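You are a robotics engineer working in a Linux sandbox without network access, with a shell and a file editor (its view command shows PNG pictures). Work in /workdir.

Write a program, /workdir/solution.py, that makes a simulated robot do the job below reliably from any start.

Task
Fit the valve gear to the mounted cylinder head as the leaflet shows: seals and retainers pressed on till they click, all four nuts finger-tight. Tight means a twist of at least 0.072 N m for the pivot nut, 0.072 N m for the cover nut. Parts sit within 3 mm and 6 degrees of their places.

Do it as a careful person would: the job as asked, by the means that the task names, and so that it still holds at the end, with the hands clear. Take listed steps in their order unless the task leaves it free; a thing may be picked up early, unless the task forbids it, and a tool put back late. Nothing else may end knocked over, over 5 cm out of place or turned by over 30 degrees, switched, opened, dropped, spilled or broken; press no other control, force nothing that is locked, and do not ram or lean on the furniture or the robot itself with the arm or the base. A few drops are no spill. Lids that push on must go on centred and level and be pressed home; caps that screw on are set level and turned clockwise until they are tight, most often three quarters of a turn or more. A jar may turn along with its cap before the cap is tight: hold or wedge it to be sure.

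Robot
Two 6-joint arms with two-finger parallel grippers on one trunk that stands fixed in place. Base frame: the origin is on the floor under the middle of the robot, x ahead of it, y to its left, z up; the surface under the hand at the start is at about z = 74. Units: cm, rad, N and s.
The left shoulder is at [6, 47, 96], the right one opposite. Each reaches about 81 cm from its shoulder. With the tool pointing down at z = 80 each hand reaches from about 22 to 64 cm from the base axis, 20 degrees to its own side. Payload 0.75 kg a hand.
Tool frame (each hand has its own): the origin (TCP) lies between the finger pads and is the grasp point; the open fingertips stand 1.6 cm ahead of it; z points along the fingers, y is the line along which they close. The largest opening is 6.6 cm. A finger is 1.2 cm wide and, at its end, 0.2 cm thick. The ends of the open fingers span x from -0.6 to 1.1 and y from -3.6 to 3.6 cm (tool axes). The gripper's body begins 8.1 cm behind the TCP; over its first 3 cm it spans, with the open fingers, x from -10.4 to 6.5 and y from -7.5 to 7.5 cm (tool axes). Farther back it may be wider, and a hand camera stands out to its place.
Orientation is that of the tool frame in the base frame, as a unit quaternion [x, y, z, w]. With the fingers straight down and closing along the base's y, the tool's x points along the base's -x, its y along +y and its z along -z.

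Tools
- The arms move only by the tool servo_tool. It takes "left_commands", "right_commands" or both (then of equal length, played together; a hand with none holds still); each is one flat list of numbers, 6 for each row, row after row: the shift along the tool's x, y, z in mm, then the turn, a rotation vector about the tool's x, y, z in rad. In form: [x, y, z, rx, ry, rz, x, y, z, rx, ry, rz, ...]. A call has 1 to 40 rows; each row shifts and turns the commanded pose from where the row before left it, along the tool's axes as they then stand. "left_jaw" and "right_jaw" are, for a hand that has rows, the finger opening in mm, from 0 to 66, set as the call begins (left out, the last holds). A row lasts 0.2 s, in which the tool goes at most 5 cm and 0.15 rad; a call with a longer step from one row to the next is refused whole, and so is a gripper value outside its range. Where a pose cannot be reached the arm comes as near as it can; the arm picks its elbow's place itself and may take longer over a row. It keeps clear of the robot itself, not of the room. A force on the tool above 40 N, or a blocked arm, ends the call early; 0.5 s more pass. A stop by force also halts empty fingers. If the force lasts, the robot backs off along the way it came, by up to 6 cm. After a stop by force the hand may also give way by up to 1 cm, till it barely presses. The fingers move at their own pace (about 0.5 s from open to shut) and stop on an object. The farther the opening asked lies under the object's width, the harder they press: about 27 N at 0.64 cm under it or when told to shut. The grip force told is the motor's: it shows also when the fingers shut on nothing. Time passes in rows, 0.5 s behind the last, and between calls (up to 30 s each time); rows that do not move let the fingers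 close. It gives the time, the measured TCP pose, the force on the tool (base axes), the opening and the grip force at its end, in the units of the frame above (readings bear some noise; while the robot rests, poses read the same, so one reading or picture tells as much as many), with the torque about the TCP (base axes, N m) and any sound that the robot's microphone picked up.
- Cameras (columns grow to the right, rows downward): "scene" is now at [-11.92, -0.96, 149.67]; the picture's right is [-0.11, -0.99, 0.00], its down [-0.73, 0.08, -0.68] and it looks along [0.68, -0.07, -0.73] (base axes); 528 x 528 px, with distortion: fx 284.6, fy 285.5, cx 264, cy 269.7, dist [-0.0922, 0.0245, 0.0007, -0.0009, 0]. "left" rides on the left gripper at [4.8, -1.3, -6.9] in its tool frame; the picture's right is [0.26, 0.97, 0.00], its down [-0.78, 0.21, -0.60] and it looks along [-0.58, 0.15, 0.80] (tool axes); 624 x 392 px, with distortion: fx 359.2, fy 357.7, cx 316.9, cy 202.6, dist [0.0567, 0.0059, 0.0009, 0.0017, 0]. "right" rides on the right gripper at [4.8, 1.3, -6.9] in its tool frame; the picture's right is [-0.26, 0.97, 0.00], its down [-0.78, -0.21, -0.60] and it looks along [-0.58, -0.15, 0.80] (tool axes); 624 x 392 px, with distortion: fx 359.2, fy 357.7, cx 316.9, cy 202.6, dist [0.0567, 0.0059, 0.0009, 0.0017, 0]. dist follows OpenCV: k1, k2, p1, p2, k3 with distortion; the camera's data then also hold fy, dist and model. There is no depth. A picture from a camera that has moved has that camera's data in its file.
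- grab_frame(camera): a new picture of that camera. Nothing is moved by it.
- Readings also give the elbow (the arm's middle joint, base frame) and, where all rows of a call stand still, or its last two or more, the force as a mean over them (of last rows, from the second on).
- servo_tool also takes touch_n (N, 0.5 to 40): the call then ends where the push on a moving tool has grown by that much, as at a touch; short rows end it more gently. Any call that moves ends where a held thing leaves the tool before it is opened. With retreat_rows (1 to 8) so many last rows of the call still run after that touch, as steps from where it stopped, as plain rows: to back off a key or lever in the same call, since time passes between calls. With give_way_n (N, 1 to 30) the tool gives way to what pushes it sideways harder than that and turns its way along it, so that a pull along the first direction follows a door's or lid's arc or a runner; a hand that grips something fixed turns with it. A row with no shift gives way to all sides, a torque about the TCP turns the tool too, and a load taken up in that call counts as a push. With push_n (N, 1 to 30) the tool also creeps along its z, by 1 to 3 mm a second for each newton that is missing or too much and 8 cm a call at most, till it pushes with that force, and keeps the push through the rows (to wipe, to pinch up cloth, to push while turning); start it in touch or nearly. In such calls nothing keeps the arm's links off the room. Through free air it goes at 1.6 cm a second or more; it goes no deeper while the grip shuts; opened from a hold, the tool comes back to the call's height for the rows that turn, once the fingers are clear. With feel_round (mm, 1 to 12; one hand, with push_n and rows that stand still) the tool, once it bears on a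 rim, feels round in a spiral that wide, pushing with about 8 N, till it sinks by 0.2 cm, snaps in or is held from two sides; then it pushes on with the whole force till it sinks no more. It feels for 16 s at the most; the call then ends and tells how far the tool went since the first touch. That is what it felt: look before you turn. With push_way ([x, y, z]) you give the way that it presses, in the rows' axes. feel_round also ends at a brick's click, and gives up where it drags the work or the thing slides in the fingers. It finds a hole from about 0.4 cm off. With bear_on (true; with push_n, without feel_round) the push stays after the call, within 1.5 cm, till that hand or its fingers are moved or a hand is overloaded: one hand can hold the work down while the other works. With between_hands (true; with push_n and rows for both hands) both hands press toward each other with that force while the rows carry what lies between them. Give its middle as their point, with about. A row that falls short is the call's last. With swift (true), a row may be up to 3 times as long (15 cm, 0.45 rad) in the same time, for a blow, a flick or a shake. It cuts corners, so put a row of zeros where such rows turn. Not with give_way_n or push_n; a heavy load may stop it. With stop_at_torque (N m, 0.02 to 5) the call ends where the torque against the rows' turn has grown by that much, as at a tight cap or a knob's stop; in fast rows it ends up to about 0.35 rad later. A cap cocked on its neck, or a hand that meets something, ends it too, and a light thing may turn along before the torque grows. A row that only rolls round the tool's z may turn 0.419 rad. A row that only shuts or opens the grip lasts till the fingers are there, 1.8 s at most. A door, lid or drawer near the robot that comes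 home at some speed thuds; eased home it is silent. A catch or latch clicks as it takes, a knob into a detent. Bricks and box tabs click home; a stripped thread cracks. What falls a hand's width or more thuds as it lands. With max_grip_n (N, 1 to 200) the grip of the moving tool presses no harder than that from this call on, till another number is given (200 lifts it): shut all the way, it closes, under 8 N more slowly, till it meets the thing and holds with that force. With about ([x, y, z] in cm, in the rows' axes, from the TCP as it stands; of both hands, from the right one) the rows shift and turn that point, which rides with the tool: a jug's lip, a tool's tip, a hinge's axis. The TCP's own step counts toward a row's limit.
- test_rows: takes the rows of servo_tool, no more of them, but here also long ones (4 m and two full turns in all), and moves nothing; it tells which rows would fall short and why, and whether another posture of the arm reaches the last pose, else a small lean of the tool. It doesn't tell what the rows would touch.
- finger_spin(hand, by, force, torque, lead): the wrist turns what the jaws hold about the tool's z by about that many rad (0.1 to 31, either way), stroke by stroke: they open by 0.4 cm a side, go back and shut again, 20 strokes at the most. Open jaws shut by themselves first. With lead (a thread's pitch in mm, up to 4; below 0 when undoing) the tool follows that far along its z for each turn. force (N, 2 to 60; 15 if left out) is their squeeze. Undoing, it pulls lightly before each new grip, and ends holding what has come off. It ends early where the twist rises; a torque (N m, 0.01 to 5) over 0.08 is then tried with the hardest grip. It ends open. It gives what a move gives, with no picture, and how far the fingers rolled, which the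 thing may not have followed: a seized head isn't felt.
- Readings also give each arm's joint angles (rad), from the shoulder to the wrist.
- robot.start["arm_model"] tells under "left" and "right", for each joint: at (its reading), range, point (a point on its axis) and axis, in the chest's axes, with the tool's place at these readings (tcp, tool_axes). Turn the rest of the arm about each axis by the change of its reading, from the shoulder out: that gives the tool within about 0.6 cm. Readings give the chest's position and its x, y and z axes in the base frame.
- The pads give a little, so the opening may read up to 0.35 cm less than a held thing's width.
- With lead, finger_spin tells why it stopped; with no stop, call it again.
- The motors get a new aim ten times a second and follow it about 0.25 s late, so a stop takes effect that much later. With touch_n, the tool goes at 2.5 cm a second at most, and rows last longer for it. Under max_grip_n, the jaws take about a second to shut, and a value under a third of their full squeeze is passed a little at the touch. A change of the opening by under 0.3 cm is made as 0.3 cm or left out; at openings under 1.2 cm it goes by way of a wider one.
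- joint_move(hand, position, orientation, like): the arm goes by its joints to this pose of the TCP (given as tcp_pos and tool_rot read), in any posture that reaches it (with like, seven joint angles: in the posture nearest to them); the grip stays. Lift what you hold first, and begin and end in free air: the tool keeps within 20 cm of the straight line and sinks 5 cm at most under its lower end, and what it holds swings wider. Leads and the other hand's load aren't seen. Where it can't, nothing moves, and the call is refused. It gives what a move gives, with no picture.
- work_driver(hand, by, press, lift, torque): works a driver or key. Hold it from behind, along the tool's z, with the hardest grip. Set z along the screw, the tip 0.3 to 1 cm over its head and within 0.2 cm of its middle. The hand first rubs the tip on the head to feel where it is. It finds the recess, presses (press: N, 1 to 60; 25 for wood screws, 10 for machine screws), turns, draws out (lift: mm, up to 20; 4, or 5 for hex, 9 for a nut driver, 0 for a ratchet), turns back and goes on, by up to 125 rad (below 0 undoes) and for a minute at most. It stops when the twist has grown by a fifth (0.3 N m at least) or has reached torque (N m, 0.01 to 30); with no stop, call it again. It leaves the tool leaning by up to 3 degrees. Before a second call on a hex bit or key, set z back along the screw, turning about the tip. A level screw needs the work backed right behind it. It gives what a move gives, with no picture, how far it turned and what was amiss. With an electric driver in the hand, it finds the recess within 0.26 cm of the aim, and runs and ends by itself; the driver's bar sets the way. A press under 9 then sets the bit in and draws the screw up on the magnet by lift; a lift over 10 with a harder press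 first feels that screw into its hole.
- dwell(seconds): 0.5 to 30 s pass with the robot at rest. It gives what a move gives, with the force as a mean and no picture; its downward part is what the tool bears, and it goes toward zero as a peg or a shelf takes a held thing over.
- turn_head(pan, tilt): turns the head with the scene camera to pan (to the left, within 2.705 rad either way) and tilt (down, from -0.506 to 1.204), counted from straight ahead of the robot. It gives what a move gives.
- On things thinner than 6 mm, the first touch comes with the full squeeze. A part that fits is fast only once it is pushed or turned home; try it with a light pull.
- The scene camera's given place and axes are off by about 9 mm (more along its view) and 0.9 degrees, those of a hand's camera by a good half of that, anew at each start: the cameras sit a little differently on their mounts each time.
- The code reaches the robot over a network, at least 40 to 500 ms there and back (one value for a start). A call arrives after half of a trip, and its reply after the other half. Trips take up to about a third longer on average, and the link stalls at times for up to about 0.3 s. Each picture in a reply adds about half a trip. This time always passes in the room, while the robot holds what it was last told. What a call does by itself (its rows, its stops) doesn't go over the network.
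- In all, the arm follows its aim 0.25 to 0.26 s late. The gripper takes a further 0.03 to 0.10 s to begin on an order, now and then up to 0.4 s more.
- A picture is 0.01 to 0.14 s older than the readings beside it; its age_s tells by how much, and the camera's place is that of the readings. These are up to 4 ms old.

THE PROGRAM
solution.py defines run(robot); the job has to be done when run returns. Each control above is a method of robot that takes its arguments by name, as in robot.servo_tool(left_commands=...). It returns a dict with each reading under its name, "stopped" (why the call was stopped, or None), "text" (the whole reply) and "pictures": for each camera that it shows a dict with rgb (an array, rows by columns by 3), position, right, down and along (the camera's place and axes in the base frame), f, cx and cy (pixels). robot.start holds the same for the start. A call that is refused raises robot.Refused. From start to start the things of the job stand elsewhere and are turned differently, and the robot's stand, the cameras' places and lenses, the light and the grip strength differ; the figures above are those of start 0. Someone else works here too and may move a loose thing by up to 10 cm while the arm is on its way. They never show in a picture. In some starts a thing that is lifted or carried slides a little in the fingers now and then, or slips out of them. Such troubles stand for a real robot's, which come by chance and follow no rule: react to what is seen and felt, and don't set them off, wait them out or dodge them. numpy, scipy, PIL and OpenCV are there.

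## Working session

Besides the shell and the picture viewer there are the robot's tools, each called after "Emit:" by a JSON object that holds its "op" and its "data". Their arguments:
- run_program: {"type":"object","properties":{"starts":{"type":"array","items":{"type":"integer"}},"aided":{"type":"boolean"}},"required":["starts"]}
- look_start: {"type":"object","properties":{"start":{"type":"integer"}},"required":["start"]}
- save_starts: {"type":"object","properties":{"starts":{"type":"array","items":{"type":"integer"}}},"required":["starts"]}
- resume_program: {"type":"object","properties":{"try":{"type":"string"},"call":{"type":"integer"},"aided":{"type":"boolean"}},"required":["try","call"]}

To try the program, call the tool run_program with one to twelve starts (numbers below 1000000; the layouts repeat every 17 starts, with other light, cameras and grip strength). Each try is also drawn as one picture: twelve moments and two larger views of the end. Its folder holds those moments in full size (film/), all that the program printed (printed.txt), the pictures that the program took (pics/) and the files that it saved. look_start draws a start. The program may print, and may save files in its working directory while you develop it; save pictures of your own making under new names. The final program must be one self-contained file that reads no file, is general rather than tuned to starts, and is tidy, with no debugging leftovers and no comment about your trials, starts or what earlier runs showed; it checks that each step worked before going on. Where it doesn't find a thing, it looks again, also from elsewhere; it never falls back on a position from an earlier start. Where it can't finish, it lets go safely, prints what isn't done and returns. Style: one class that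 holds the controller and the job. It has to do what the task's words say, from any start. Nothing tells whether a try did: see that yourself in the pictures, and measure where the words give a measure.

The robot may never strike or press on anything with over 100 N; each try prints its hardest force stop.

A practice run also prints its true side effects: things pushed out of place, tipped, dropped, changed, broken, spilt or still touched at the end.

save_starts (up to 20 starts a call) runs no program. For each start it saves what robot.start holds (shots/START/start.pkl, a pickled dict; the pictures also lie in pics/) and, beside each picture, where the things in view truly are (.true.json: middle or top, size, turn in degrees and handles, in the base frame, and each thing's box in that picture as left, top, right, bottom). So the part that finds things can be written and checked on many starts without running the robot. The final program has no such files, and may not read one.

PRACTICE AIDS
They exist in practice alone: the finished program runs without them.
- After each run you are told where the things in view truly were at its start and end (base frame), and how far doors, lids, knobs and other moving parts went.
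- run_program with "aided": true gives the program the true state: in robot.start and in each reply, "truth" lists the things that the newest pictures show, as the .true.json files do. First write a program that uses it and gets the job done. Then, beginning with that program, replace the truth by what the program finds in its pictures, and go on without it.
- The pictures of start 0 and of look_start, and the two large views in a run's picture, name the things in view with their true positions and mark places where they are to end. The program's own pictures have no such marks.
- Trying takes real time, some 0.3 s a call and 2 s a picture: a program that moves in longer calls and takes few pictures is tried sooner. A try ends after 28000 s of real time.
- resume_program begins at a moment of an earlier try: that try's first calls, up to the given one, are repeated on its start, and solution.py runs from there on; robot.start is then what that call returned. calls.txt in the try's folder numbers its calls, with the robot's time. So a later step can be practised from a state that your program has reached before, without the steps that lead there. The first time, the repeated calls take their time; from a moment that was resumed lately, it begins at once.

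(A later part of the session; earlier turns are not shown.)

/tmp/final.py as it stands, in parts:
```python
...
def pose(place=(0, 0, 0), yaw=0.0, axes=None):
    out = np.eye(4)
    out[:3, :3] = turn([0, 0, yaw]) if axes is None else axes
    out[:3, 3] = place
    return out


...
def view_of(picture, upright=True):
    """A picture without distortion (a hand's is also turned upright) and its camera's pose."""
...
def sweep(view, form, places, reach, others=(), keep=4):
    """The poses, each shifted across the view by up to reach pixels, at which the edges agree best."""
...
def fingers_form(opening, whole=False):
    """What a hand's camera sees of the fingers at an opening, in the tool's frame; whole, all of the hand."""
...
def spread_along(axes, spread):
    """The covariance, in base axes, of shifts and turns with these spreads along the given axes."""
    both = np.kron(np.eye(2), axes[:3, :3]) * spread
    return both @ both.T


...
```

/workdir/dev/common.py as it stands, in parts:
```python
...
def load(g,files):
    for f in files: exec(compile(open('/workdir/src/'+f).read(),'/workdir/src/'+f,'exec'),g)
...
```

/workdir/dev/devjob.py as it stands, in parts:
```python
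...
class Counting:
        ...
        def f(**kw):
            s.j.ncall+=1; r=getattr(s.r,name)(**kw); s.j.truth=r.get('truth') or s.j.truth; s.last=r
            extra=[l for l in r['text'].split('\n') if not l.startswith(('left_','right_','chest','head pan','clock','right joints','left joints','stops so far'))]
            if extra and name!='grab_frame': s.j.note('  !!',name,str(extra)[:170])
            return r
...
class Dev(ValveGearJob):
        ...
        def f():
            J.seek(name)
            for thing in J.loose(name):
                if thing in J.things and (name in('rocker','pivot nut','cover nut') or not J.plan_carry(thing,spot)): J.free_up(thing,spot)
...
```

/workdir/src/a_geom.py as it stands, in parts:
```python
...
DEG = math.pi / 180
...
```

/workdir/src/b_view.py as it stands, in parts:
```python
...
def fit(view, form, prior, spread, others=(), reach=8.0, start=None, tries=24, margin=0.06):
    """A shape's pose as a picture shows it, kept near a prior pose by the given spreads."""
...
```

```bash
cd /workdir; cat src/c_parts.py; cat dev/devjob.py; cat /tmp/t3.py
```

```text
# ------------------------------------------------------------ the hand, the head, the parts

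def box(x0, x1, half, z0, z1, y=0.0, edges="lhs"):
    return prism(rounded(x0, x1, half) + [0, y], z0, z1, edges=edges)


def slab(first, second, edges="lhs"):
    """A bar along x between two cross sections, each (x, half width, bottom, top)."""
    return solid(*([(x, w, z0), (x, -w, z0), (x, -w, z1), (x, w, z1)] for x, w, z0, z1 in (first, second)), edges=edges)


@functools.lru_cache(maxsize=200)
def fingers_form(opening, whole=False):
    """What a hand's camera sees of the fingers at an opening, in the tool's frame; whole, all of the hand."""
    sections = [(1.6, -0.56, 0.56, 0.0, 0.16), (-2.6, -0.58, 1.43, 0.4, 2.0), (-4.3, -1.1, 2.5, 0.45, 3.0),
                (-8.1, -1.5, 2.5, 0.45, 3.2)]
    if whole:
        sections[1:] = [(0.8, -0.63, 0.7, 0.05, 0.45), (-4.0, -2.22, 1.8, 0.45, 2.4), (-4.6, -2.4, 2.5, 0.45, 3.0),
                        (-8.1, -2.8, 2.5, 0.45, 3.2)]
    solids = []
    for side in (1, -1):
        rings = [[(x, side * (opening / 2 + y), z) for x, y in ((x0, y0), (x1, y0), (x1, y1), (x0, y1))]
                 for z, x0, x1, y0, y1 in sections]
        solids += [solid(rings[k], rings[k + 1], edges="" if k else "ls") for k in range(len(rings) - 1)]
    if whole:
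        solids += [box(-2.9, 2.6, 7.6, -11.1, -8.1), box(2.6, 6.5, 2.4, -9.3, -6.5), box(-10.4, -1.8, 3.5, -14.5, -10.2),
                   box(-2.8, 2.8, 2.9, -22, -11.1)]
    return shape(solids, 0.12)


@functools.lru_cache(maxsize=10)
def hand_cloud(opening):
    return cloud_of(fingers_form(opening, True), 1.5)


def trunk_gap(tool, opening):
    """How far a hand keeps from the robot's own trunk."""
    x, _, z = apply(tool, hand_cloud(min(math.ceil(opening), 6.6))).T
    return np.maximum(x - TRUNK[0], z - TRUNK[1]).min()


def head_form():
    """The cylinder head; x points to its back, and its origin lies on the table under the cover studs."""
    wall = rounded(-5.01, 5.01, 5.11, 2.02, 3)
    solids = [box(-6.05, 6.85, 7.45, 0, 0.95), prism(rounded(-5.61, 5.83, 6.11, 2.43, 3), 0.95, 7.27, edges="h"),
              prism(wall, 7.7, 8.3, [post(0.42, 7.7, 8.3, 2.8, y, edges="h") for y in (2.2, -2.2)], edges="l"),
              prism(wall, 8.3, 9.3, [rounded(-4.39, 4.39, 4.49, 1.46, 3)], edges="hs"), post(0.84, 8.3, 9.3, 2.4)]
    for side in (1, -1):
        solids += [post(0.9, 7.7, 9.3, 0, 5.7 * side), post(0.8, 8.3, 8.6, -2.3, 2.2 * side),
                   post(0.85, 8.3, 9.3, 0.4, 2.2 * side), post(0.52, 9.3, 12.14, 0.4, 2.2 * side),
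                   post(0.32, 8.6, 11.06, -2.3, 2.2 * side), post(0.36, 9.3, 15.0, 0, 5.7 * side, edges="ls")]
        for x, y, radius, low, high, top in ((0, 5.7, 0.39, 15.0, 16.0, 0.31), (0.4, 2.2, 0.38, 12.14, 14.0, 0.3),
                                             (-2.3, 2.2, 0.26, 11.06, 12.3, 0.18)):
            solids += [post(radius, low, high - 0.1, x, y * side, edges="s"),
                       post(radius, high - 0.1, high, x, y * side, top, edges="hs")]
        solids += [prism(circle(0.55, x, 6.5 * side, 6), 0.95, 1.33) for x in (-5.07, 5.92)]
    return shape(solids, 0.2)


def stand_form(rods=()):
    """The wooden stand, with push rods in the holes at these y."""
    return shape([box(-1.5, 1.5, 4.0, 0, 3.0)] + [post(0.3, 3.0, 11.15, 0, y) for y in rods], 0.2)


def part_forms():
    """Each part stands on its origin, turned as it goes on the head."""
    holes = [circle(radius, x, y) for y in (2.2, -2.2) for radius, x in ((0.586, 0), (0.352, 2.4))]
    rim, pipe = rounded(-5.0, 5.0, 5.1, 2.0, 3), circle(0.4, 0, 6.28, 12)
    return {
        "seal": shape([post(0.645, 0, 0.9, bore=0.345)]),
        "spring": shape([post(1.125, 0, 3.0, bore=0.85)]),
        "retainer": shape([post(1.18, 0.45, 0.9, bore=0.3), post(0.8, 0, 0.45, bore=0.3)]),
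        "plate": shape([prism(rounded(-1.05, 3.27, 3.3, 0.8), 0, 0.2, holes, "hs"), box(0.44, 2.77, 0.67, 0.2, 1.55)], 0.12),
        "rod": shape([post(0.3, 0.15, 10.75)], 0.2),
        "rocker": shape([post(0.85, 0, 0.89, bore=0.52), post(0.715, 0.28, 0.745, 2.4),
                         slab((-0.5, 0.67, 0.25, 0.86), (-3.21, 0.4, 0.26, 0.735), "hs"),
                         slab((0.5, 0.66, 0.25, 0.86), (2.4, 0.6, 0.38, 0.78), "s"),
                         post(0.715, 0.745, 1.0, 2.4, top=0.46, edges="hs"), post(0.7, 0, 0.28, 2.4, bore=0.42, edges="ls")], 0.1),
        "pivot nut": shape([prism(circle(0.81, sides=6), 0, 1.2, [circle(0.405)])], 0.1),
        "gasket": shape([prism(rim, 0, 0.2, [rounded(-4.315, 4.315, 4.42, 1.37, 3)])]
                        + [post(0.89, 0, 0.2, 0, y, bore=0.455) for y in (5.7, -5.7)], 0.2),
        "cover": shape([prism(rim, 0, 5.17), prism(rim, 5.17, 5.59, edges="hs", top=rounded(-4.54, 4.54, 4.63, 1.55, 3)),
                        box(-2.87, 2.87, 0.89, 5.59, 7.0),
                        solid(np.c_[np.full(12, 2.87), pipe], np.c_[np.full(12, 4.3), pipe], edges="hs")]
                       + [post(0.9, 0, 5.5, 0, y, bore=0.42) for y in (5.7, -5.7)], 0.2),
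        "cover nut": shape([prism(circle(0.755, sides=6), 0.12, 1.0, [circle(0.405)]), post(0.9, 0, 0.12, bore=0.405)], 0.1),
        "stand": stand_form(),
        "rack": stand_form((2, -2)),
        "sticks": shape([box(x - 0.4, x + 0.4, 5.92, 0, 0.8) for x in (-2.68, 2.68)], 0.2),
        "leaflet": shape([prism(rounded(-9.65, -9.4, 21), 0, 26.5, top=rounded(5.0, 5.25, 21))], 1.0),
        "head": head_form()}


def cloud_of(form, gap=0.3):
    """Points all over a shape's sides and tops, for keeping the hand clear of it."""
    points = []
    for body in form.solids:
        step = gap * (5 if body.radius > 20 else 1.6 if body.radius > 6 else 1)
        points += [row[:3] for row in edge_samples(body, gap, "lh")]
        after_low, after_high, lid = np.roll(body.low, -1, 0), np.roll(body.high, -1, 0), body.high.mean(0)
        for a, b, c, d in zip(body.low, after_low, body.high, after_high):
            across = np.linspace(0, 1, int(norm(b - a) / step) + 1, endpoint=False)[:, None]
            low, high = a + (b - a) * across, c + (d - c) * across
            side = [low + (high - low) * share for share in np.linspace(0, 1, int(norm(c - a) / step) + 2)]
            top = [high + (lid - high) * share for share in np.linspace(0, 1, int(norm(lid - c) / step) + 2)]
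            spots = np.vstack(side + top)
            for hole in body.holes:
                spots = spots[(spots @ hole.normals[:-2].T - hole.offsets[:-2]).max(1) > 0]
            points += list(spots)
    points = np.array(points)
    return points[np.unique(np.round(points / (0.6 * gap)), axis=0, return_index=True)[1]]


# The turn after which a thing looks the same; 0 for a round one.
PERIOD = {name: angle * DEG for angle, names in ((0, ("seal", "spring", "retainer", "rod")), (60, ("pivot nut", "cover nut")),
                                                 (180, ("gasket", "stand", "sticks")),
                                                 (360, ("plate", "rocker", "cover", "rack", "head", "leaflet")))
          for name in names}

# The turns about its x axis, in degrees, after which a part that has toppled comes to rest.
TOPPLED = {"seal": (90,), "spring": (90,), "retainer": (180, 90), "plate": (180, 153, -153), "rod": (90,),
           "rocker": (90, -90, 180), "pivot nut": (90,), "cover nut": (180, 105)}
TWO_ENDED = ("seal", "spring", "rod", "pivot nut")


def stances_of(name, form, toppled):
    """The poses in which a thing can lie on the bench, with its middle over the origin."""
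    stances = []
    for angle in (0,) * (name != "rod") + TOPPLED.get(name, ()) * toppled:
        axes = turn([angle * DEG, 0, 0])
        height = 0.5 * (name == "gasket") - (form.corners @ axes[2]).min()
        stances.append(pose([*-(axes @ form.centre)[:2], height], axes=axes))
    return stances


def middle_of(thing):
    return apply(thing.pose, thing.form.centre)


def has_toppled(thing):
    return not thing.seat and lean_of(thing.pose) > 1


def grips_of(name):
    """Where a part is taken: (x, y, height of the fingertips, heading of the hand, width, cost)."""
    both = (0, math.pi)
    if name == "plate":
        along = [(1.6, 0.7, 0, 0.0), (1.6, 0.7, math.pi, 0.0), (2.55, 0.9, 0, 0.3), (2.85, 1.2, 0, 1.0)]
        across = [(0.0, 0.7, 0.0), (0.55, 1.15, 1.0)]
        return ([(x, 0, z, way, 1.34, cost) for x, z, way, cost in along]
                + [(1.6, y * side, z, side * math.pi / 2, 2.33, cost) for y, z, cost in across for side in (1, -1)])
    if name == "rocker":
        return [(0, 0, 0.22, way, 1.7, 0.0) for way in both]
    if name == "gasket":
        corners = [(side * 3.0 + 1.6 * math.cos(a), -3.1 + 1.6 * math.sin(a), a + math.pi / 2)
                   for side, angles in ((1, (-15, -45, -75)), (-1, (-105, -135, -165))) for a in np.array(angles) * DEG]
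        sides = [(x, -4.76, 0.0) for x in (-2.3, 2.3)] + [(-4.66, y, math.pi / 2) for y in (-2.3, 0, 2.3)]
        return [(x, y, -0.1, heading + way, 0.67, cost) for spots, cost in ((sides, 0.0), (corners, 0.4))
                for x, y, heading in spots for way in both]
    if name == "cover":
        return [(x, 0, 6.1, way, 2.2, 0.3 * abs(x)) for x in (-1.8, 0, 1.8) for way in both]
    height, width = {"seal": (0.25, 1.3), "spring": (1.9, 2.3), "retainer": (0.28, 2.4), "rod": (9.0, 0.6),
                     "pivot nut": (0.35, 1.4), "cover nut": (0.42, 1.3)}[name]
    return [(0, 0, height, 30 * DEG, width, 0.0)]


def pinches_of(name):
    """Where a toppled part can be pinched: (point, the line along which the fingers close, width)."""
    if name == "rocker":
        return [([0, 0, 0.45], level(math.pi / 2), 1.7), ([0, 0, 0.45], UP, 0.9)]
    if name == "plate":
        return [([1.11, 0, 0.1], level(0), 4.3)]
    height, width = {"seal": (0.45, 1.3), "spring": (1.5, 2.3), "retainer": (0.68, 2.4), "pivot nut": (0.6, 1.6),
                     "cover nut": (0.45, 1.65)}[name]
    return [([0, 0, height], level(angle * DEG), width) for angle in range(0, 180, 20)]


def hand_pose(spot, heading, tilt, over):
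    """The tool's pose with its fingertips at the spot."""
    axes = tool_axes(heading, tilt, over)
    return pose(np.array(spot, float) - 1.6 * axes[:, 2], axes=axes)


def pressing_pose(spot, head, axes, z):
    """The tool's pose with its fingertips' lowest corners on a part that stands at this height over its seat."""
    corner = np.array([np.clip(-4 * axes[2, 0], -0.5, 0.5), 0, 1.6])
    return pose(apply(head, [*spot.place[:2, 3], z + PRESSED[spot.name][0]]) - axes @ corner, axes=axes)


def stroke_pose(spot, head, z, heading, tilt, over):
    """The tool's pose for turning a nut that stands at z: low on its flats, yet clear of what lies under them."""
    floor = spot.place[2, 3] if spot.name == "pivot nut" else z
    middle = apply(head, [*spot.place[:2, 3], max(z + 0.2, floor + 0.42 + 0.35 * math.sin(tilt))])
    return hand_pose(middle + 0.4 * math.sin(tilt) * level(heading), heading, tilt, over)


def seat(name, base, x, y, z, gates, leave, sway=0.0):
    """A part's place on a base, the heights at which it meets a stud's tip, a step or a hole, and where to let go.

    Where the camera cannot line the part up well, the hand sways by so much on the way down.
    """
    return Record(name=name, base=base, place=pose([x, y, z]), gates=gates, entry=gates[0], leave=leave, sway=sway,
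                  period=0 if "nut" in name else PERIOD[name], part=None, efforts=0, done=False)


def assembly(head):
    """The leaflet's seats in their order."""
    pair, one = (2.2, -2.2), (0,)
    steps = [("seal", -2.3, pair, 8.9, [12.3], 11.7), ("spring", -2.3, pair, 8.4, [12.3], 8.9),
             ("retainer", -2.3, pair, 11.1, [12.3], 11.7), ("plate", 0.4, one, 9.3, [14.0, 12.14], 9.6),
             ("rod", 2.8, pair, 1.5, [9.5, 8.4], 2.0), ("rocker", 0.4, pair, 12.14, [14.0], 12.3),
             ("pivot nut", 0.4, pair, 13.05, [14.0], 13.8), ("gasket", 0, one, 9.3, [16.0], 9.6),
             ("cover", 0, one, 9.5, [16.0], 9.7), ("cover nut", 0, (5.7, -5.7), 15.1, [16.0], 15.8)]
    return [seat(name, head, x, y, *heights) for name, x, ys, *heights in steps for y in ys]


SQUEEZE = {"gasket": 6.0}
EARS = np.array([[0, 5.7, 0], [0, -5.7, 0]])
PITCH = 0.125

# The parts that click home: their height, and the opening at which both fingertips stand on them.
PRESSED = {"seal": (0.9, 0.92), "retainer": (0.9, 1.3)}

# Each tint's range of greenness, blueness and brightness against the bench.
TINTS = {"green": ((0.22, 9), (0.2, 9), (-9, 9)), "blue": ((-0.25, 0.2), (0.68, 9), (-9, 9)),
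         "red": ((-9, -0.2), (-9, 9), (-9, 9)), "brass": ((0.075, 0.3), (-9, 0.5), (-0.9, 9)),
         "steel": ((-0.05, 0.07), (0.17, 0.7), (-0.9, 9)), "black": ((-0.12, 0.15), (-0.1, 0.7), (-9, -0.7)),
         "cork": ((-0.06, 0.1), (-0.6, -0.04), (0.1, 9)), "wood": ((-0.04, 0.09), (-0.15, 0.17), (0.1, 9)),
         "bench": ((-0.05, 0.05), (-0.17, 0.17), (-0.8, 0.35))}

# What can be found on the bench: its tint, the least share of it that has the tint, and how well its edges usually fit.
LOOKS = {"cover": ("red", 0.5, 0.68), "gasket": ("cork", 0.25, 0.88), "sticks": ("wood", 0.3, 0.8),
         "rack": ("wood", 0.25, 0.68), "plate": ("brass", 0.5, 0.87), "rocker": ("steel", 0.35, 0.69),
         "spring": ("blue", 0.4, 0.77), "retainer": ("steel", 0.7, 0.73), "cover nut": ("brass", 0.3, 0.77),
         "pivot nut": ("black", 0.18, 0.86), "seal": ("green", 0.3, 0.79), "rod": ("steel", 0.4, 0.8)}
SURE, SEEN = 0.72, 0.67  # what a find needs on the bench, and on its seat
BIG = ("cover", "gasket", "sticks", "rack")
SMALL = [name for name in LOOKS if name not in BIG]

# The solids, with their tints, that tell which way round a thing lies.
MARKS = {"cover": [(3, "steel")], "rocker": [(4, "brass")], "gasket": [(1, "cork"), (2, "cork")]}


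def usual_score(name, place):
    """How well a thing's edges usually fit; black or thin ones show fewer of them when they lie on their side."""
    dim = name in ("pivot nut", "rod") and lean_of(place) > 1
    return (LOOKS[name][2] if name in LOOKS else 0.68) * (0.82 if dim else 1)
import sys,time,os; sys.path.insert(0,'/workdir/dev')
from common import *
load(globals(),['a_geom.py','b_view.py','c_parts.py','d_arm.py'])
exec(compile(''.join(open('/workdir/src/'+f).read() for f in sorted(os.listdir('/workdir/src')) if f[0]>='e' and f.endswith('.py')),'job','exec'))
NAME={'stem seal':'seal','valve spring':'spring','spring retainer':'retainer','guide plate':'plate','push rod':'rod','rocker arm':'rocker','pivot nut':'pivot nut','cork gasket':'gasket','rocker cover':'cover','cover nut':'cover nut'}
def from_truth(t):
    n=NAME[t['name']]; yaw=(t['yaw']+90)*DEG; c=np.array(t['centre']); z=t['foot_top_z'][0]
    if n=='plate': c=c-level(yaw)*1.11
    if n=='gasket': z=c[2]-.1
    if n in('pivot nut','cover nut'): yaw=t['yaw']*DEG
    return n,pose([c[0],c[1],z],yaw)
class Loader(pickle.Unpickler):
    def find_class(s,m,n): return Record if n in('SimpleNamespace','Record') else super().find_class(m,n)
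import types; sys.modules['rec']=types.ModuleType('rec'); sys.modules['rec'].Record=Record; Record.__module__='rec'
class Counting:
    def __init__(s,robot,job): s.r=robot; s.j=job; s.start=robot.start; s.Refused=getattr(robot,'Refused',KeyError)
    def __getattr__(s,name):
        def f(**kw):
            s.j.ncall+=1; r=getattr(s.r,name)(**kw); s.j.truth=r.get('truth') or s.j.truth; s.last=r
            extra=[l for l in r['text'].split('\n') if not l.startswith(('left_','right_','chest','head pan','clock','right joints','left joints','stops so far'))]
            if extra and name!='grab_frame': s.j.note('  !!',name,str(extra)[:170])
            return r
        return f
class Dev(ValveGearJob):
    npic=0; ncall=0; truth=(); head0=None; PICS=True
    def __init__(s,robot):
        super().__init__(robot); s.robot=Counting(robot,s); s.truth=robot.start.get('truth',())
    def note(s,*a):
        if a[0]=='TROUBLE' and not isinstance(a[1],Trouble): import traceback; a+=('BUG',traceback.format_exc()[-600:])
        print('%.0f #%d'%(s.reply['clock'],s.ncall),*[np.round(x,2) if isinstance(x,(float,np.ndarray)) else x for x in a],flush=True,file=open('log.txt','a'))
    def state(s,arm,tag):
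        h=arm.holds; d=step_between(h.seated,inv(h.frame)@s.tool(arm)@h.place); s.note('   ',tag,'mm',(d[:2]*10).round(1),'z',s.height(arm),'deg',np.degrees(d[3:]).round(1),'F',arm.force.round(0),'w',arm.opening,*([s.true_near(h.thing.name,s.tool(arm)@h.place)] if tag in('past','pulled') or h.thing.name=='gasket' else []))
    def rolled(s,view,tool,g,place):
        f=ValveGearJob.rolled(view,tool,g,place); d=step_between(g.pose,f.pose); s.mark(view,g,f); s.note('    rolled score %.2f len %d'%(f.score,f.length),(d[:3]*10).round(1),np.degrees(d[3:]).round(1)); return f
    def stroked(s,stroke,widths,width,doubtful,z,trim,arm):
        if doubtful or max(widths)>width+.03 or min(widths)<width-.3 or stroke%6==0: s.note('   stroke',stroke,np.array(widths),z,trim,arm.force)
    def tag(s,v):
        if not hasattr(v,'id'): s.npic+=1; v.id=s.npic; v.marks=[]; v.label=''; s.dump(v)
    def in_hand(s,v): s.tag(v); return super().in_hand(v)
    def look(s,arm):
        v=super().look(arm); r=s.robot.last; s.tag(v)
        if s.head0 is None and s.head: s.head0=np.array([*(np.round((s.head.pose[:2,3]-[0,2])/5)*5+[0,2]),74])
        d=dict(picture=dict(r['pictures'][arm.name]),hand=arm.name,q=v.q,opening=v.opening,pose=v.pose,mount=arm.mount,truth=r.get('truth'),holds=arm.holds and (arm.holds.thing.name,arm.holds.place),things=[(t.name,t.pose) for t in s.things],bench=arm.bench)
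        pickle.dump(d,open('v%03d.pkl'%v.id,'wb'))
        return v
    def dump(s,v): cv2.imwrite('v%03d.jpg'%v.id,draw(v,v.marks,1.5,label='%d %s'%(v.id,v.label),gamma=.8),[1,85])
    def mark(s,view,thing,f):
        if hasattr(view,'id'): view.marks.append(outline(view,thing.form,f.pose,s.blockers(view,thing)).pixels); view.label+=' %s %.2f'%(thing.name,f.score); s.dump(view)
    def search(s,view,thing,cover,*a,**k):
        f=super().search(view,thing,cover,*a,**k); d=step_between(thing.pose,f.pose); s.mark(view,thing,f)
        if hasattr(view,'id'): s.note('  v%d'%view.id,thing.name,'score %.2f len %d sur %.1f'%(f.score,f.length,f.surprise),'mm',(d[:3]*10).round(1),'deg',np.degrees(d[3:]).round(1))
        return f
    def true_near(s,name,place):
        c=[t for t in s.truth if NAME.get(t['name'])==name]
        if not c: return 'TRUE -'
        t=min(c,key=lambda t:norm(t['centre'][:2]-place[:2,3])); p=from_truth(t)[1]
        return 'TRUE %s yaw %d tilt %d'%((p[:3,3]-s.head0).round(2),np.degrees(yaw_of(p)),t['tilt'])
    def inspected(s,view,spot,head,fits,f):
        s.mark(view,spot.part,f); seat=max([g for g in fits if s.is_seated(spot,g.offset)],key=lambda g:g.sure,default=None); rest=max([g for g in fits if not s.is_seated(spot,g.offset)],key=lambda g:g.sure,default=None)
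        s.note('INSPECT v%d'%view.id,spot.name,'score %.2f sure %.2f len %d'%(f.score,f.sure,f.length),'seat %.2f other %.2f'%(seat.sure if seat else 0,rest.sure if rest else 0),f.offset[:3,3],'yaw %.0f tilt %.0f'%(np.degrees(yaw_of(f.offset)),np.degrees(lean_of(f.offset))),s.is_seated(spot,f.offset),s.true_near(spot.name,s.head.pose@spot.place))
    def show_plan(s,p,thing):
        over=p.hold.place[2,0]>0; hd=lambda P:round(np.degrees(bearing((P@p.hold.place)[:3,0]*(1 if over else -1))))
        s.note('PLAN',thing.name,thing.pose[:2,3],'%s t%d %s c%.1f at%s h%d>%d'%(p.arm.name,round(180-lean_of(p.hold.place)/DEG),'AB'[int(over)]+' skew'*(p.hold.span>p.hold.width),p.cost,apply(p.hold.place,[0,0,1.6])[:2].round(1),hd(p.start),0 if p.end is None else hd(p.end)),'' if p.final else 'RIGHT' if p.end is None else 'STAGE %s'%p.end[:2,3])
    def install(s,spot):
        if spot.done: return
        s.save('%02d'%[id(x) for x in s.seats].index(id(spot))); super().install(spot); s.note('DONE',spot.name,s.true_near(spot.name,s.head.pose@spot.place))
    def glide(s,arm,path,speed=4.0,free=True,push=None,pause=0,**o):
        q0,a0,t0,lag=arm.q.copy(),arm.aim.copy(),s.reply['clock'],arm.lag.copy(); r=super().glide(arm,path,speed,free,push,pause,**o)
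        pickle.dump(dict(arm=arm.name,q0=q0,a0=a0,path=np.array(path),aim=arm.aim,q1=arm.q,way=arm.way,free=free and push is None,ok=r,t0=t0,t1=s.reply['clock'],lag=lag,synced=arm.synced,holds=arm.holds and arm.holds.thing.name,by=sys._getframe(2).f_code.co_name,links=vars(arm.links)),open('moves.pkl','ab')); return r
    def pick(s,thing,plan):
        super().pick(thing,plan); arm=plan.arm
        if thing.name in DROPS and DROPS[thing.name] and not has_toppled(thing):
            h,a=DROPS[thing.name].pop(0); T=s.tool(arm)
            if h>0 or a: s.slide(arm,nudged(T,np.r_[0,0,h,T[:3,1]*a*DEG]),free=False)
            s.note('TESTDROP',thing.name,h,a); s.grip(arm,arm.opening+.8); arm.holds=None; s.grip(arm,0,4); arm.holds=Record(thing=thing,hold=plan.hold,place=inv(plan.hold.place)); raise Trouble('test drop')
    def shove(s,thing,push):
        s.note('  before',s.true_near(thing.name,thing.pose)); super().shove(thing,push); s.note('  after',s.true_near(thing.name,thing.pose),'expected',(thing.pose-s.head.pose)[:2,3])
    def tighten(s,spot):
        s.watch=spot; s.nw=0
        try: super().tighten(spot)
        finally: s.watch=None
    def send(s,arm,aims,opening=None,**o):
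        r=super().send(arm,aims,opening,**o)
        if WATCH and getattr(s,'watch',None):
            s.nw+=1; T=inv(s.head.pose)@s.tool(arm); tip=apply(T,[0,0,1.6])
            s.note('      w','rows',len(aims),'tip',(tip-[*s.watch.place[:2,3],0]).round(2),'lean',round(180-lean_of(T)/DEG,1),'yaw',round(bearing(T[:3,0])/DEG),'F',arm.force.round(0),'w',arm.opening,arm.squeeze,s.true_near(s.watch.name,s.head.pose@s.watch.place))
            if s.nw<WATCH: s.look(arm); s.note('       pic',s.npic)
        return r
    def recover(s,spot):
        s.ntr=getattr(s,'ntr',0)+1; s.save('t%02d'%s.ntr)
        if s.ntr>LIMIT: raise SystemError('too many troubles')
        super().recover(spot)
    def save(s,tag):
        keep=[a.view for a in s.arms]
        for a in s.arms: a.view=Record(**{k:vars(a.view)[k] for k in('f','centre','size','valid')})
        d={k:v for k,v in vars(s).items() if k not in('robot','reply','clouds')}
        pickle.dump(d,open('ck_%s.pkl'%tag,'wb')); s.note('CHECKPOINT',tag,'call',s.ncall)
        for a,v in zip(s.arms,keep): a.view=v
    @classmethod
    def resume(c,robot,path):
        s=c.__new__(c); vars(s).update(Loader(open(glob.glob(path)[0],'rb')).load()); s.robot=Counting(robot,s); s.reply=robot.start; s.ntr=0
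        s.forms=part_forms(); s.clouds={n:cloud_of(f) for n,f in s.forms.items()}
        for t in s.things+[a.holds.thing for a in s.arms if a.holds]:
            if t.name!='stand': t.form=s.forms[t.name]
        vars(s).setdefault('dropped',set()); vars(s).setdefault('barren',[])
        for x,y in zip(s.seats,assembly(s.head)): x.base=s.head; x.sway=y.sway
        return s
LIMIT=14; WATCH=0; TASK=None; DROPS={}
def main(robot,resume=None,upto=17):
    import traceback
    J=Dev.resume(robot,'/workdir/runs/'+resume) if resume else Dev(robot)
    try:
        if not resume: J.get_ready(); J.survey(); J.note('THINGS',[(t.name,round(t.sure,2)) for t in J.things])
        elif '/ck_t' in resume: J.recover(next(x for x in J.seats if not x.done))
        if TASK: J.save('S'); TASK(J)
        for spot in J.seats[:upto]: J.install(spot)
        if upto<17: [J.park(arm) for arm in J.arms]
        else: J.withdraw()
        J.note('FINISHED')
    except Exception: J.note('FAILED',traceback.format_exc()[-700:])
    J.note('cpu',time.process_time())

def guarded(J,f,spot,n=4):
    for _ in range(n):
        try: return f()
        except Trouble as t: J.note('TROUBLE',t); J.recover(spot)
def task_shove(J):
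    for name in dict.fromkeys(s.name for s in J.seats):
        spot=[s for s in J.seats if s.name==name][-1]
        if name in('rod','gasket'): continue
        def f():
            J.seek(name)
            for thing in J.loose(name):
                if thing in J.things and (name in('rocker','pivot nut','cover nut') or not J.plan_carry(thing,spot)): J.free_up(thing,spot)
        guarded(J,f,spot)

def lay(J,thing,angle):
    try: return lay_(J,thing,angle)
    finally: vars(J).pop("slant_in_hand",0); vars(J).pop("free_poses",0)
def lay_(J,thing,angle):
    """dev: leaves an upright part toppled by picking it and releasing it turned"""
    rows=[]
    stance=pose(axes=turn([angle*DEG,0,0])); fake=Record(**vars(thing)); name=thing.name
    keep=ValveGearJob.slant_in_hand
    def slant(t,grip):
        top=grip[:3,:3].T@stance[2,:3]
        if abs(angle)==90 and name!='rocker':
            c=unit(np.cross(grip[:3,1],UP)); top=max([grip[:3,:3].T@c,-grip[:3,:3].T@c],key=lambda v:-v[2])
        return math.acos(np.clip(-top[2],-1,1)),unit(np.cross(-UP,top))
    J.slant_in_hand=slant; P=globals()['pinches_of']
    if name=='rocker': globals()['pinches_of']=lambda n:P(n)[:1]
    plan=J.plan_righting(thing); globals()['pinches_of']=P
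    if plan:
        J.show_plan(plan,thing); J.pick(thing,plan); fp=J.free_poses; J.free_poses=lambda t:[]; J.put_aside(plan.arm); del J.free_poses
    del J.slant_in_hand
    return plan
def task_topple(J,todo):
    for name,angle in todo:
        spot=[s for s in J.seats if s.name==name][-1]
        def f():
            J.seek(name)
            things=sorted(J.loose(name),key=lambda t:t.pose[0,3])
            J.note('LAY',name,angle,any(lay(J,t,angle) for t in things))
        guarded(J,f,spot)
        for k in range(4):
            def g():
                J.seek(name); J.note('  truth',[(t['centre'],t['tilt'],t['yaw']) for t in J.truth if NAME.get(t['name'])==name],'belief',[(middle_of(t).round(1),round(lean_of(t.pose)/DEG),round(t.sure,2)) for t in J.loose(name)])
                down=[t for t in J.loose(name) if has_toppled(t)]
                if not down: return True
                plan=J.plan_carry(down[0],spot)
                if not plan: J.note('NO PLAN'); return True
                J.carry(down[0],spot,plan)
            if guarded(J,g,spot): break

def task_drop(J,names):
    rng=np.random.default_rng(int(J.head.pose[0,3]*1000))
    for name in names:
        spot=[s for s in J.seats if s.name==name][-1]
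        def f():
            J.seek(name)
            rows=[(c,w,t) for t in J.loose(name) if not has_toppled(t) or name=='rod' for c,w in J.takers(t,J.ways_for(t),1)]
            if not rows: return J.note('CANNOT TAKE',name)
            c,w,thing=min(rows,key=lambda r:r[0]); arm=w.arm; J.pick(thing,Record(arm=arm,hold=w.hold,start=w.take[1]))
            places=J.free_places(thing,6)
            for k in range(600):
                place=places[k//100%len(places)]; h=rng.uniform(2,5)
                axes=tool_axes(rng.uniform(-3,3),0,0)@turn(level(rng.uniform(0,6.3))*rng.uniform(45,80)*DEG)
                part=apply(pose(axes=axes)@arm.holds.place,thing.form.corners); tool=pose(place+[*-part.mean(0)[:2],h-part[:,2].min()],axes=axes)
                if J.strain(arm,tool)<2 and J.clearance(tool,6,thing)>1: break
            J.travel(arm,tool); J.note('DROP',name,h); thing.pose=tool@arm.holds.place; arm.holds=None; J.grip(arm,6.6); J.call('dwell',seconds=2); J.lose(thing,True); J.back_off(arm,4)
        guarded(J,f,spot)
        for k in range(5):
            def g():
                J.seek(name); J.note('  belief',[(middle_of(t).round(1).tolist(),round(lean_of(t.pose)/DEG),round(t.sure,2)) for t in J.loose(name)])
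                down=[t for t in J.loose(name) if has_toppled(t)]
                if not down: return True
                plan=J.plan_carry(down[0],spot)
                if not plan: J.note('NO PLAN'); return not J.free_up(down[0],spot)
                if plan.final: plan.end=None
                J.carry(down[0],spot,plan)
            if guarded(J,g,spot): break
def task_peck(J,n=8):
    spot=J.seats[13]; thing=J.loose('gasket')[0]; plan=J.plan_carry(thing,spot); J.show_plan(plan,thing); J.pick(thing,plan); arm=plan.arm
    J.bring_over(arm,spot,plan.end)
    for k in range(n):
        J.note('PECK',k,J.pass_gate(arm,spot,16.0),'roll',np.degrees(turn_vector(arm.holds.place@arm.holds.hold.place)))
        if k<n-1: J.slide(arm,J.goal(arm,17),speed=.5,free=False); J.take_aim(arm)
    J.put_on(arm,spot,plan.end) if 0 else None
    J.slide(arm,J.goal(arm,17.3),speed=.5,free=False); J.put_on(arm,spot,plan.end)
import sys; sys.path.insert(0,'/workdir/dev')
exec(open('/workdir/dev/devjob.py').read())
ims=[]
for k in (1,2,3,4,5):
    d=pickle.load(open('/workdir/runs/045_start71/v%03d.pkl'%k,'rb')); v=view_of(d['picture']); m=d['mount']; v.pose=m; form=fingers_form(round(d['opening'],2))
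    cover=spread_along(m,[0.7,0.7,1.2,*[0.6*DEG]*3]); places=[pose(m[:3,2]*s) for s in np.linspace(-4,4,33)]
    fs=[fit(v,form,np.eye(4),cover,start=s) for s in sweep(v,form,places,130,keep=10)]; fs.sort(key=lambda f:-f.score)
    print(k,d['opening'],[(round(f.score,2),f.pose[:3,3].round(2).tolist()) for f in fs[:3]])
    if k in(1,2,5): ims.append(draw(v,[outline(v,form,np.eye(4)).pixels,outline(v,form,fs[0].pose).pixels],.8))
tile(ims,3,'/tmp/m.png')
```

```bash
cd /workdir; cat runs/045_start71/log.txt | cut -c1-220; export OMP_NUM_THREADS=1; time python3 /tmp/t3.py; sed -n '/^def sweep/,/^def [a-z]*(/p;/^def fit/,/^def [a-z]*(/p' src/b_view.py
```

```text
7 #5 head [53.08  8.3 ] 0.68 leaflet [79.44  0.78] 0.95
32 #13 fingers [0.45 0.59 0.49 0.48] [3.03 1.77 2.84 1.71]
37 #15 fingers [0.45 0.59 0.49 0.48 0.71] [3.03 1.77 2.84 1.71 0.84]
44 #17 fingers [0.45 0.59 0.49 0.48 0.71 0.46] [3.03 1.77 2.84 1.71 0.84 2.85]
52 #19 fingers [0.45 0.59 0.49 0.48 0.71 0.46 0.52] [3.03 1.77 2.84 1.71 0.84 2.85 2.86]
52 #19 FAILED Traceback (most recent call last):
  File "<string>", line 113, in main
  File "job", line 1637, in get_ready
  File "job", line 1367, in learn_arm
<run_path>.Trouble: the left camera does not show the fingers

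52 #19 cpu 14.49
1 6.59 [(0.44, [2.0, -0.49, -1.96]), (0.43, [2.39, -0.53, -3.3]), (0.42, [2.1, -0.5, -2.3])]
2 4.49 [(0.32, [0.26, 0.33, 3.7]), (0.26, [0.08, 0.27, 3.28]), (0.25, [-0.01, 0.35, 3.46])]
3 6.59 [(0.49, [0.61, -0.05, 2.85]), (0.37, [0.74, -0.08, 2.15]), (0.37, [0.6, -0.17, 2.75])]
4 6.59 [(0.4, [1.81, -0.61, -1.34]), (0.39, [2.34, -0.57, -3.13]), (0.35, [2.11, -0.24, -2.75])]
5 3.51 [(0.47, [2.35, -0.52, -2.89]), (0.47, [2.32, -0.49, -2.8]), (0.3, [-0.04, 2.48, 1.03])]
def fit(view, form, prior, spread, others=(), reach=8.0, start=None, tries=24, margin=0.06):
    """A shape's pose as a picture shows it, kept near a prior pose by the given spreads."""
    spread = np.asarray(spread, float)
    cover = np.diag(spread ** 2) if spread.ndim == 1 else spread
    stiffness, place = np.linalg.inv(cover), prior if start is None else start
    for width_of_search in (reach, min(reach, 4.0), 2.5):
        edge = outline(view, form, place, others, margin)
        length = edge.weights.sum()
        if length < 3:
            return Record(pose=prior, measured=prior, score=0.0, length=0.0, info=np.zeros((6, 6)), surprise=0.0)
        spots, clear = edges_near(view, edge, width_of_search + 1)
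        jacobian, home = edge.jacobian, step_between(place, prior)
        weights = edge.weights * min(0.6, 60 / length)
        motion = jacobian.T @ (jacobian * edge.weights[:, None]) / length
        root = np.linalg.cholesky(np.linalg.inv(stiffness + motion * 10 / width_of_search ** 2))
        steps = np.vstack([np.zeros(6), np.random.default_rng(0).normal(size=(tries - 1, 6)) @ root.T])
        for width in np.repeat(np.geomspace(max(width_of_search / 3.5, 0.9), 0.7, 5), 2):
            share, target, _ = match(spots, clear, steps @ jacobian.T, width)
            weighted = jacobian * (share * weights / width ** 2)[..., None]
            info = weighted.transpose(0, 2, 1) @ jacobian
            pull = np.einsum("hni,hn->hi", weighted, target) + stiffness @ home
            steps = np.linalg.solve(info + stiffness, pull[..., None])[..., 0]
        agree = match(spots, clear, steps @ jacobian.T, 0.9)[2]
        best = np.argmax(agree @ weights - 0.25 * np.sum((steps - home) @ stiffness * (steps - home), 1))
        place, tries = nudged(place, steps[best]), 1
    away = step_between(prior, place)
    unbiased = nudged(place, np.linalg.solve(info[best] + 0.3 * stiffness, stiffness @ away))
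    return Record(pose=place, measured=unbiased, score=float(agree[best] @ edge.weights / length), length=length,
                  info=info[best], surprise=math.sqrt(away @ stiffness @ away))


def slopes_of(view):
    """At half size, how clearly the picture has an edge at each pixel, for eight directions."""
    if view.slopes is None:
        across, down = (cv2.Sobel(view.smooth, cv2.CV_32F, *order, scale=1 / 8) for order in ((1, 0), (0, 1)))
        floor, view.slopes = 2.5 + 0.04 * view.smooth.mean(2), []
        for angle in np.arange(8) * math.pi / 8:
            normal = np.sum((across * math.cos(angle) + down * math.sin(angle)) ** 2, 2)
            skew = np.sum((down * math.cos(angle) - across * math.sin(angle)) ** 2, 2)
            slope = cv2.dilate(normal / (normal + 6 * skew + floor ** 2), np.ones((3, 3)))
            slope = cv2.GaussianBlur(slope, (0, 0), 1.2)
            view.slopes.append(cv2.resize(slope - cv2.blur(slope, (21, 21)) * 0.7, None, fx=0.5, fy=0.5,
                                          interpolation=cv2.INTER_AREA))
    return view.slopes


def sweep(view, form, places, reach, others=(), keep=4):
def sweep(view, form, places, reach, others=(), keep=4):
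    """The poses, each shifted across the view by up to reach pixels, at which the edges agree best."""
    half, found, out = int(reach / 2) + 1, [], []
    padded = [np.pad(slope, half + 1) for slope in slopes_of(view)]
    for place in places:
        edge = outline(view, form, place, others)
        total = np.zeros((2 * half + 1, 2 * half + 1), np.float32)
        bins = np.round(np.arctan2(edge.normals[:, 1], edge.normals[:, 0]) * 8 / math.pi).astype(int) % 8
        for (u, v), k, weight in zip(np.round((edge.pixels - 0.5) / 2).astype(int) + 1, bins, edge.weights):
            total += padded[k][v:v + 2 * half + 1, u:u + 2 * half + 1] * weight
        total /= edge.weights.sum() + 5
        peaks = np.argwhere(total == cv2.dilate(total, np.ones((5, 5))))
        for v, u in peaks[np.argsort(-total[peaks[:, 0], peaks[:, 1]])[:2]]:
            found.append((total[v, u], place, 2.0 * np.array([u - half, v - half])))
    for _, place, shift in sorted(found, key=lambda item: -item[0])[:keep]:
        eye, middle = view.pose[:3, 3], apply(place, form.centre)
        swing = turn(np.cross(unit(middle - eye), unit(rays_of(view, project(view, middle) + shift))))
        out.append(pose(eye - swing @ eye, axes=swing) @ place)
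    return out


def mask_of(view, form, place, grow=0.0):
    """The pixels that a shape covers."""
    mask, corners = np.zeros(view.valid.shape, bool), project(view, apply(place, form.corners))
    pad = 2 + grow * view.f / max(norm(apply(place, form.centre) - view.pose[:3, 3]) - form.radius, 3)
    (u0, v0), (u1, v1) = (np.clip(p, 0, view.size).astype(int) for p in (corners.min(0) - pad, corners.max(0) + pad))
    if u1 > u0 and v1 > v0:
        step = 2 if form.radius > 4 else 1
        pixels = np.stack(np.meshgrid(np.arange(u0, u1, step), np.arange(v0, v1, step)), -1)
        eye, back = view.pose[:3, 3], inv(place)
        hit = hides(form, apply(back, eye), apply(back, eye + 99 * rays_of(view, pixels.reshape(-1, 2))), grow)
        mask[v0:v1, u0:u1] = np.kron(hit.reshape(pixels.shape[:2]), np.ones((step, step), bool))[:v1 - v0, :u1 - u0]
    return mask


def explained(view, edge, region):
real	0m2.293s
user	0m2.132s
sys	0m0.100s
```

View /tmp/m.png

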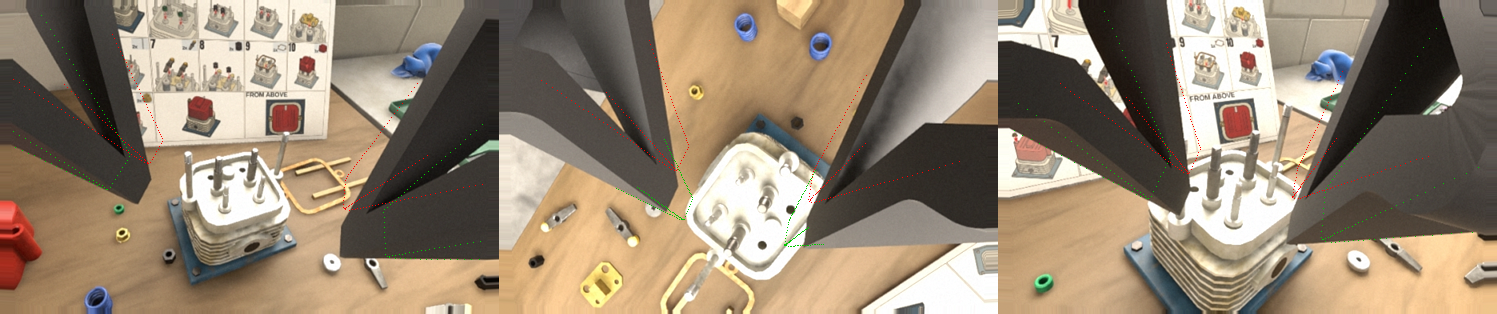

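```bash
cd /workdir; cat dev/ed.py; cat > /tmp/t4.py <<'E'
import sys; sys.path.insert(0,'/workdir/dev')
exec(open('/workdir/dev/devjob.py').read())
def trial(views,m):
    t=time.time()
    cover = spread_along(m, [0.7, 0.7, 1.2, *[0.6 * DEG] * 3])
    shifts = np.arange(-2.4, 2.5, 0.8)
    places = [pose(m[:3, :3] @ shift) for shift in itertools.product(shifts, shifts, np.arange(-2.4, 2.5, 0.4))]
    shown=views
    starts = [fit(view, form, np.eye(4), cover, start=start).pose for view, form in shown[-2:] for start in sweep(view, form, places, 22, keep=8)]
    fits = max(([fit(view, form, np.eye(4), cover, reach=5, start=start) for view, form in shown] for start in starts), key=lambda row: sum(f.score for f in row))
    return np.round([f.score for f in fits],2), (m[:3,:3].T@fits[0].pose[:3,3]).round(2), round(fits[0].surprise,1), round(time.time()-t,1)
for run in sys.argv[1:]:
    by={}
    for k in range(1,12):
        try: d=pickle.load(open('/workdir/runs/%s/v%03d.pkl'%(run,k),'rb'))
        except Exception: break
        v=view_of(d['picture']); v.pose=d['mount']
        if len(by.setdefault(d['hand'],[]))<4: by[d['hand']].append((v,fingers_form(round(d['opening'],2))))
    for h,vs in by.items(): print(run,h,*trial(vs,vs[0][0].pose),flush=True)
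E
export OMP_NUM_THREADS=1; (python3 /tmp/t4.py 045_start71 045_start69 045_start70 045_start72 045_start73 045_start75 & python3 /tmp/t4.py 045_start76 045_start77 045_start81 045_start82 045_start83 045_start84; wait); grep -h fingers runs/045_*/log.txt | grep -v -i 'trouble\|shove' | cut -c1-100
```

```text
def sub(f,a,b):
    s=open('/workdir/src/'+f).read(); assert s.count(a)==1,(f,s.count(a),a); open('/workdir/src/'+f,'w').write(s.replace(a,b))
def between(f,a,b,new):
    """replace from the start of a up to (not including) b"""
    s=open('/workdir/src/'+f).read(); assert s.count(a)==1,(f,s.count(a),a); i=s.index(a); j=s.index(b,i+1) if b else len(s); open('/workdir/src/'+f,'w').write(s[:i]+new+s[j:])
045_start71 left [0.65 0.75 0.71 0.71] [-0.23  1.32 -0.38] 2.4 3.1
045_start76 left [0.73 0.67 0.65 0.66] [-0.16  0.99 -0.58] 2.2 3.2
045_start76 right [0.75 0.77 0.7  0.77] [-0.49  0.54  0.56] 2.0 3.2
045_start69 left [0.72 0.75 0.73 0.71] [-0.14  0.44  0.68] 1.2 3.2
045_start69 right [0.77 0.69 0.75 0.78] [-0.01 -0.44  0.81] 1.8 3.1
045_start77 left [0.7  0.72 0.68 0.65] [-0.38 -0.03 -1.03] 2.0 3.1
045_start70 left [0.68 0.76 0.73 0.63] [ 0.33  0.29 -0.29] 1.0 3.0
045_start77 right [0.71 0.76 0.73 0.71] [ 0.21 -0.34 -0.2 ] 1.4 3.1
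045_start70 right [0.68 0.71 0.71 0.63] [-0.19  0.31 -0.66] 1.5 3.1
045_start81 left [0.64 0.74 0.71 0.6 ] [-0.17 -0.16 -0.84] 1.3 3.1
045_start81 right [0.7  0.74 0.75 0.7 ] [-0.01  0.6  -0.19] 2.1 3.1
045_start72 left [0.75 0.76 0.77 0.74] [-0.   -0.12  0.22] 0.9 3.2
045_start82 left [0.74 0.75 0.72 0.7 ] [-0.43  0.18  0.21] 0.9 3.2
045_start72 right [0.69 0.69 0.71 0.75] [ 0.17  0.48 -0.3 ] 1.5 3.2
045_start82 right [0.73 0.63 0.73 0.72] [ 0.67  0.16 -0.4 ] 1.5 3.2
045_start73 left [0.77 0.73 0.75 0.66] [-0.24  0.69 -0.11] 1.7 3.1
045_start73 right [0.66 0.67 0.69 0.7 ] [ 0.61 -0.16  0.11] 2.2 3.1
045_start83 left [0.59 0.72 0.68 0.67] [-0.33 -0.03 -0.33] 1.1 3.1
045_start75 left [0.73 0.79 0.75 0.64] [ 0.5   0.08 -0.31] 1.1 3.0
045_start83 right [0.75 0.7  0.72 0.73] [ 0.3  -0.07  0.68] 1.4 3.0
045_start75 right [0.72 0.7  0.73 0.75] [-0.37  0.49 -0.53] 1.2 3.0
045_start84 left [0.62 0.7  0.67 0.65] [ 0.49  0.85 -0.73] 1.8 3.0
045_start84 right [0.75 0.73 0.73 0.75] [ 0.59 -0.07 -0.39] 1.0 2.9
32 #13 fingers [0.72 0.75 0.73 0.71] [0.8  0.77 0.81 0.81]
64 #23 fingers [0.77 0.69 0.75 0.78] [0.39 0.36 0.4  0.39]
35 #13 fingers [0.68 0.75 0.73 0.63] [-0.06 -0.05 -0.05 -0.05]
66 #22 fingers [0.68 0.71 0.71 0.63] [-0.35 -0.33 -0.35 -0.35]
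32 #13 fingers [0.45 0.59 0.49 0.48] [3.03 1.77 2.84 1.71]
37 #15 fingers [0.45 0.59 0.49 0.48 0.71] [3.03 1.77 2.84 1.71 0.84]
44 #17 fingers [0.45 0.59 0.49 0.48 0.71 0.46] [3.03 1.77 2.84 1.71 0.84 2.85]
52 #19 fingers [0.45 0.59 0.49 0.48 0.71 0.46 0.52] [3.03 1.77 2.84 1.71 0.84 2.85 2.86]
33 #13 fingers [0.75 0.76 0.77 0.74] [0.11 0.13 0.11 0.13]
64 #22 fingers [0.69 0.69 0.71 0.75] [0.04 0.06 0.04 0.04]
38 #13 fingers [0.77 0.73 0.75 0.66] [0.32 0.35 0.32 0.32]
72 #22 fingers [0.66 0.67 0.69 0.7 ] [-0.01  0.03 -0.   -0.01]
37 #13 fingers [0.73 0.79 0.75 0.64] [-0.2  -0.16 -0.2  -0.21]
69 #22 fingers [0.72 0.7  0.73 0.75] [-0.13 -0.09 -0.12 -0.12]
36 #13 fingers [0.58 0.61 0.56 0.55] [-0.45 -0.36 -0.49 -0.29]
69 #22 fingers [0.75 0.77 0.7  0.77] [0.77 0.78 0.77 0.77]
34 #13 fingers [0.7  0.72 0.69 0.65] [-0.84 -0.8  -0.82 -0.82]
66 #22 fingers [0.72 0.76 0.73 0.71] [-0.37 -0.35 -0.36 -0.36]
32 #13 fingers [0.64 0.74 0.71 0.6 ] [-0.77 -0.75 -0.76 -0.76]
62 #22 fingers [0.7  0.74 0.75 0.7 ] [0.21 0.23 0.21 0.21]
37 #14 fingers [0.75 0.75 0.72 0.7 ] [0.28 0.32 0.3  0.28]
68 #23 fingers [0.73 0.63 0.73 0.73] [-0.23 -0.19 -0.23 -0.23]
31 #13 fingers [0.59 0.72 0.68 0.67] [-0.28 -0.29 -0.28 -0.28]
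63 #23 fingers [0.75 0.7  0.72 0.73] [0.5  0.49 0.52 0.5 ]
34 #13 fingers [0.62 0.7  0.66 0.65] [-0.08 -0.02  0.07 -0.07]
64 #22 fingers [0.75 0.73 0.73 0.75] [-0.36 -0.32 -0.36 -0.36]
```

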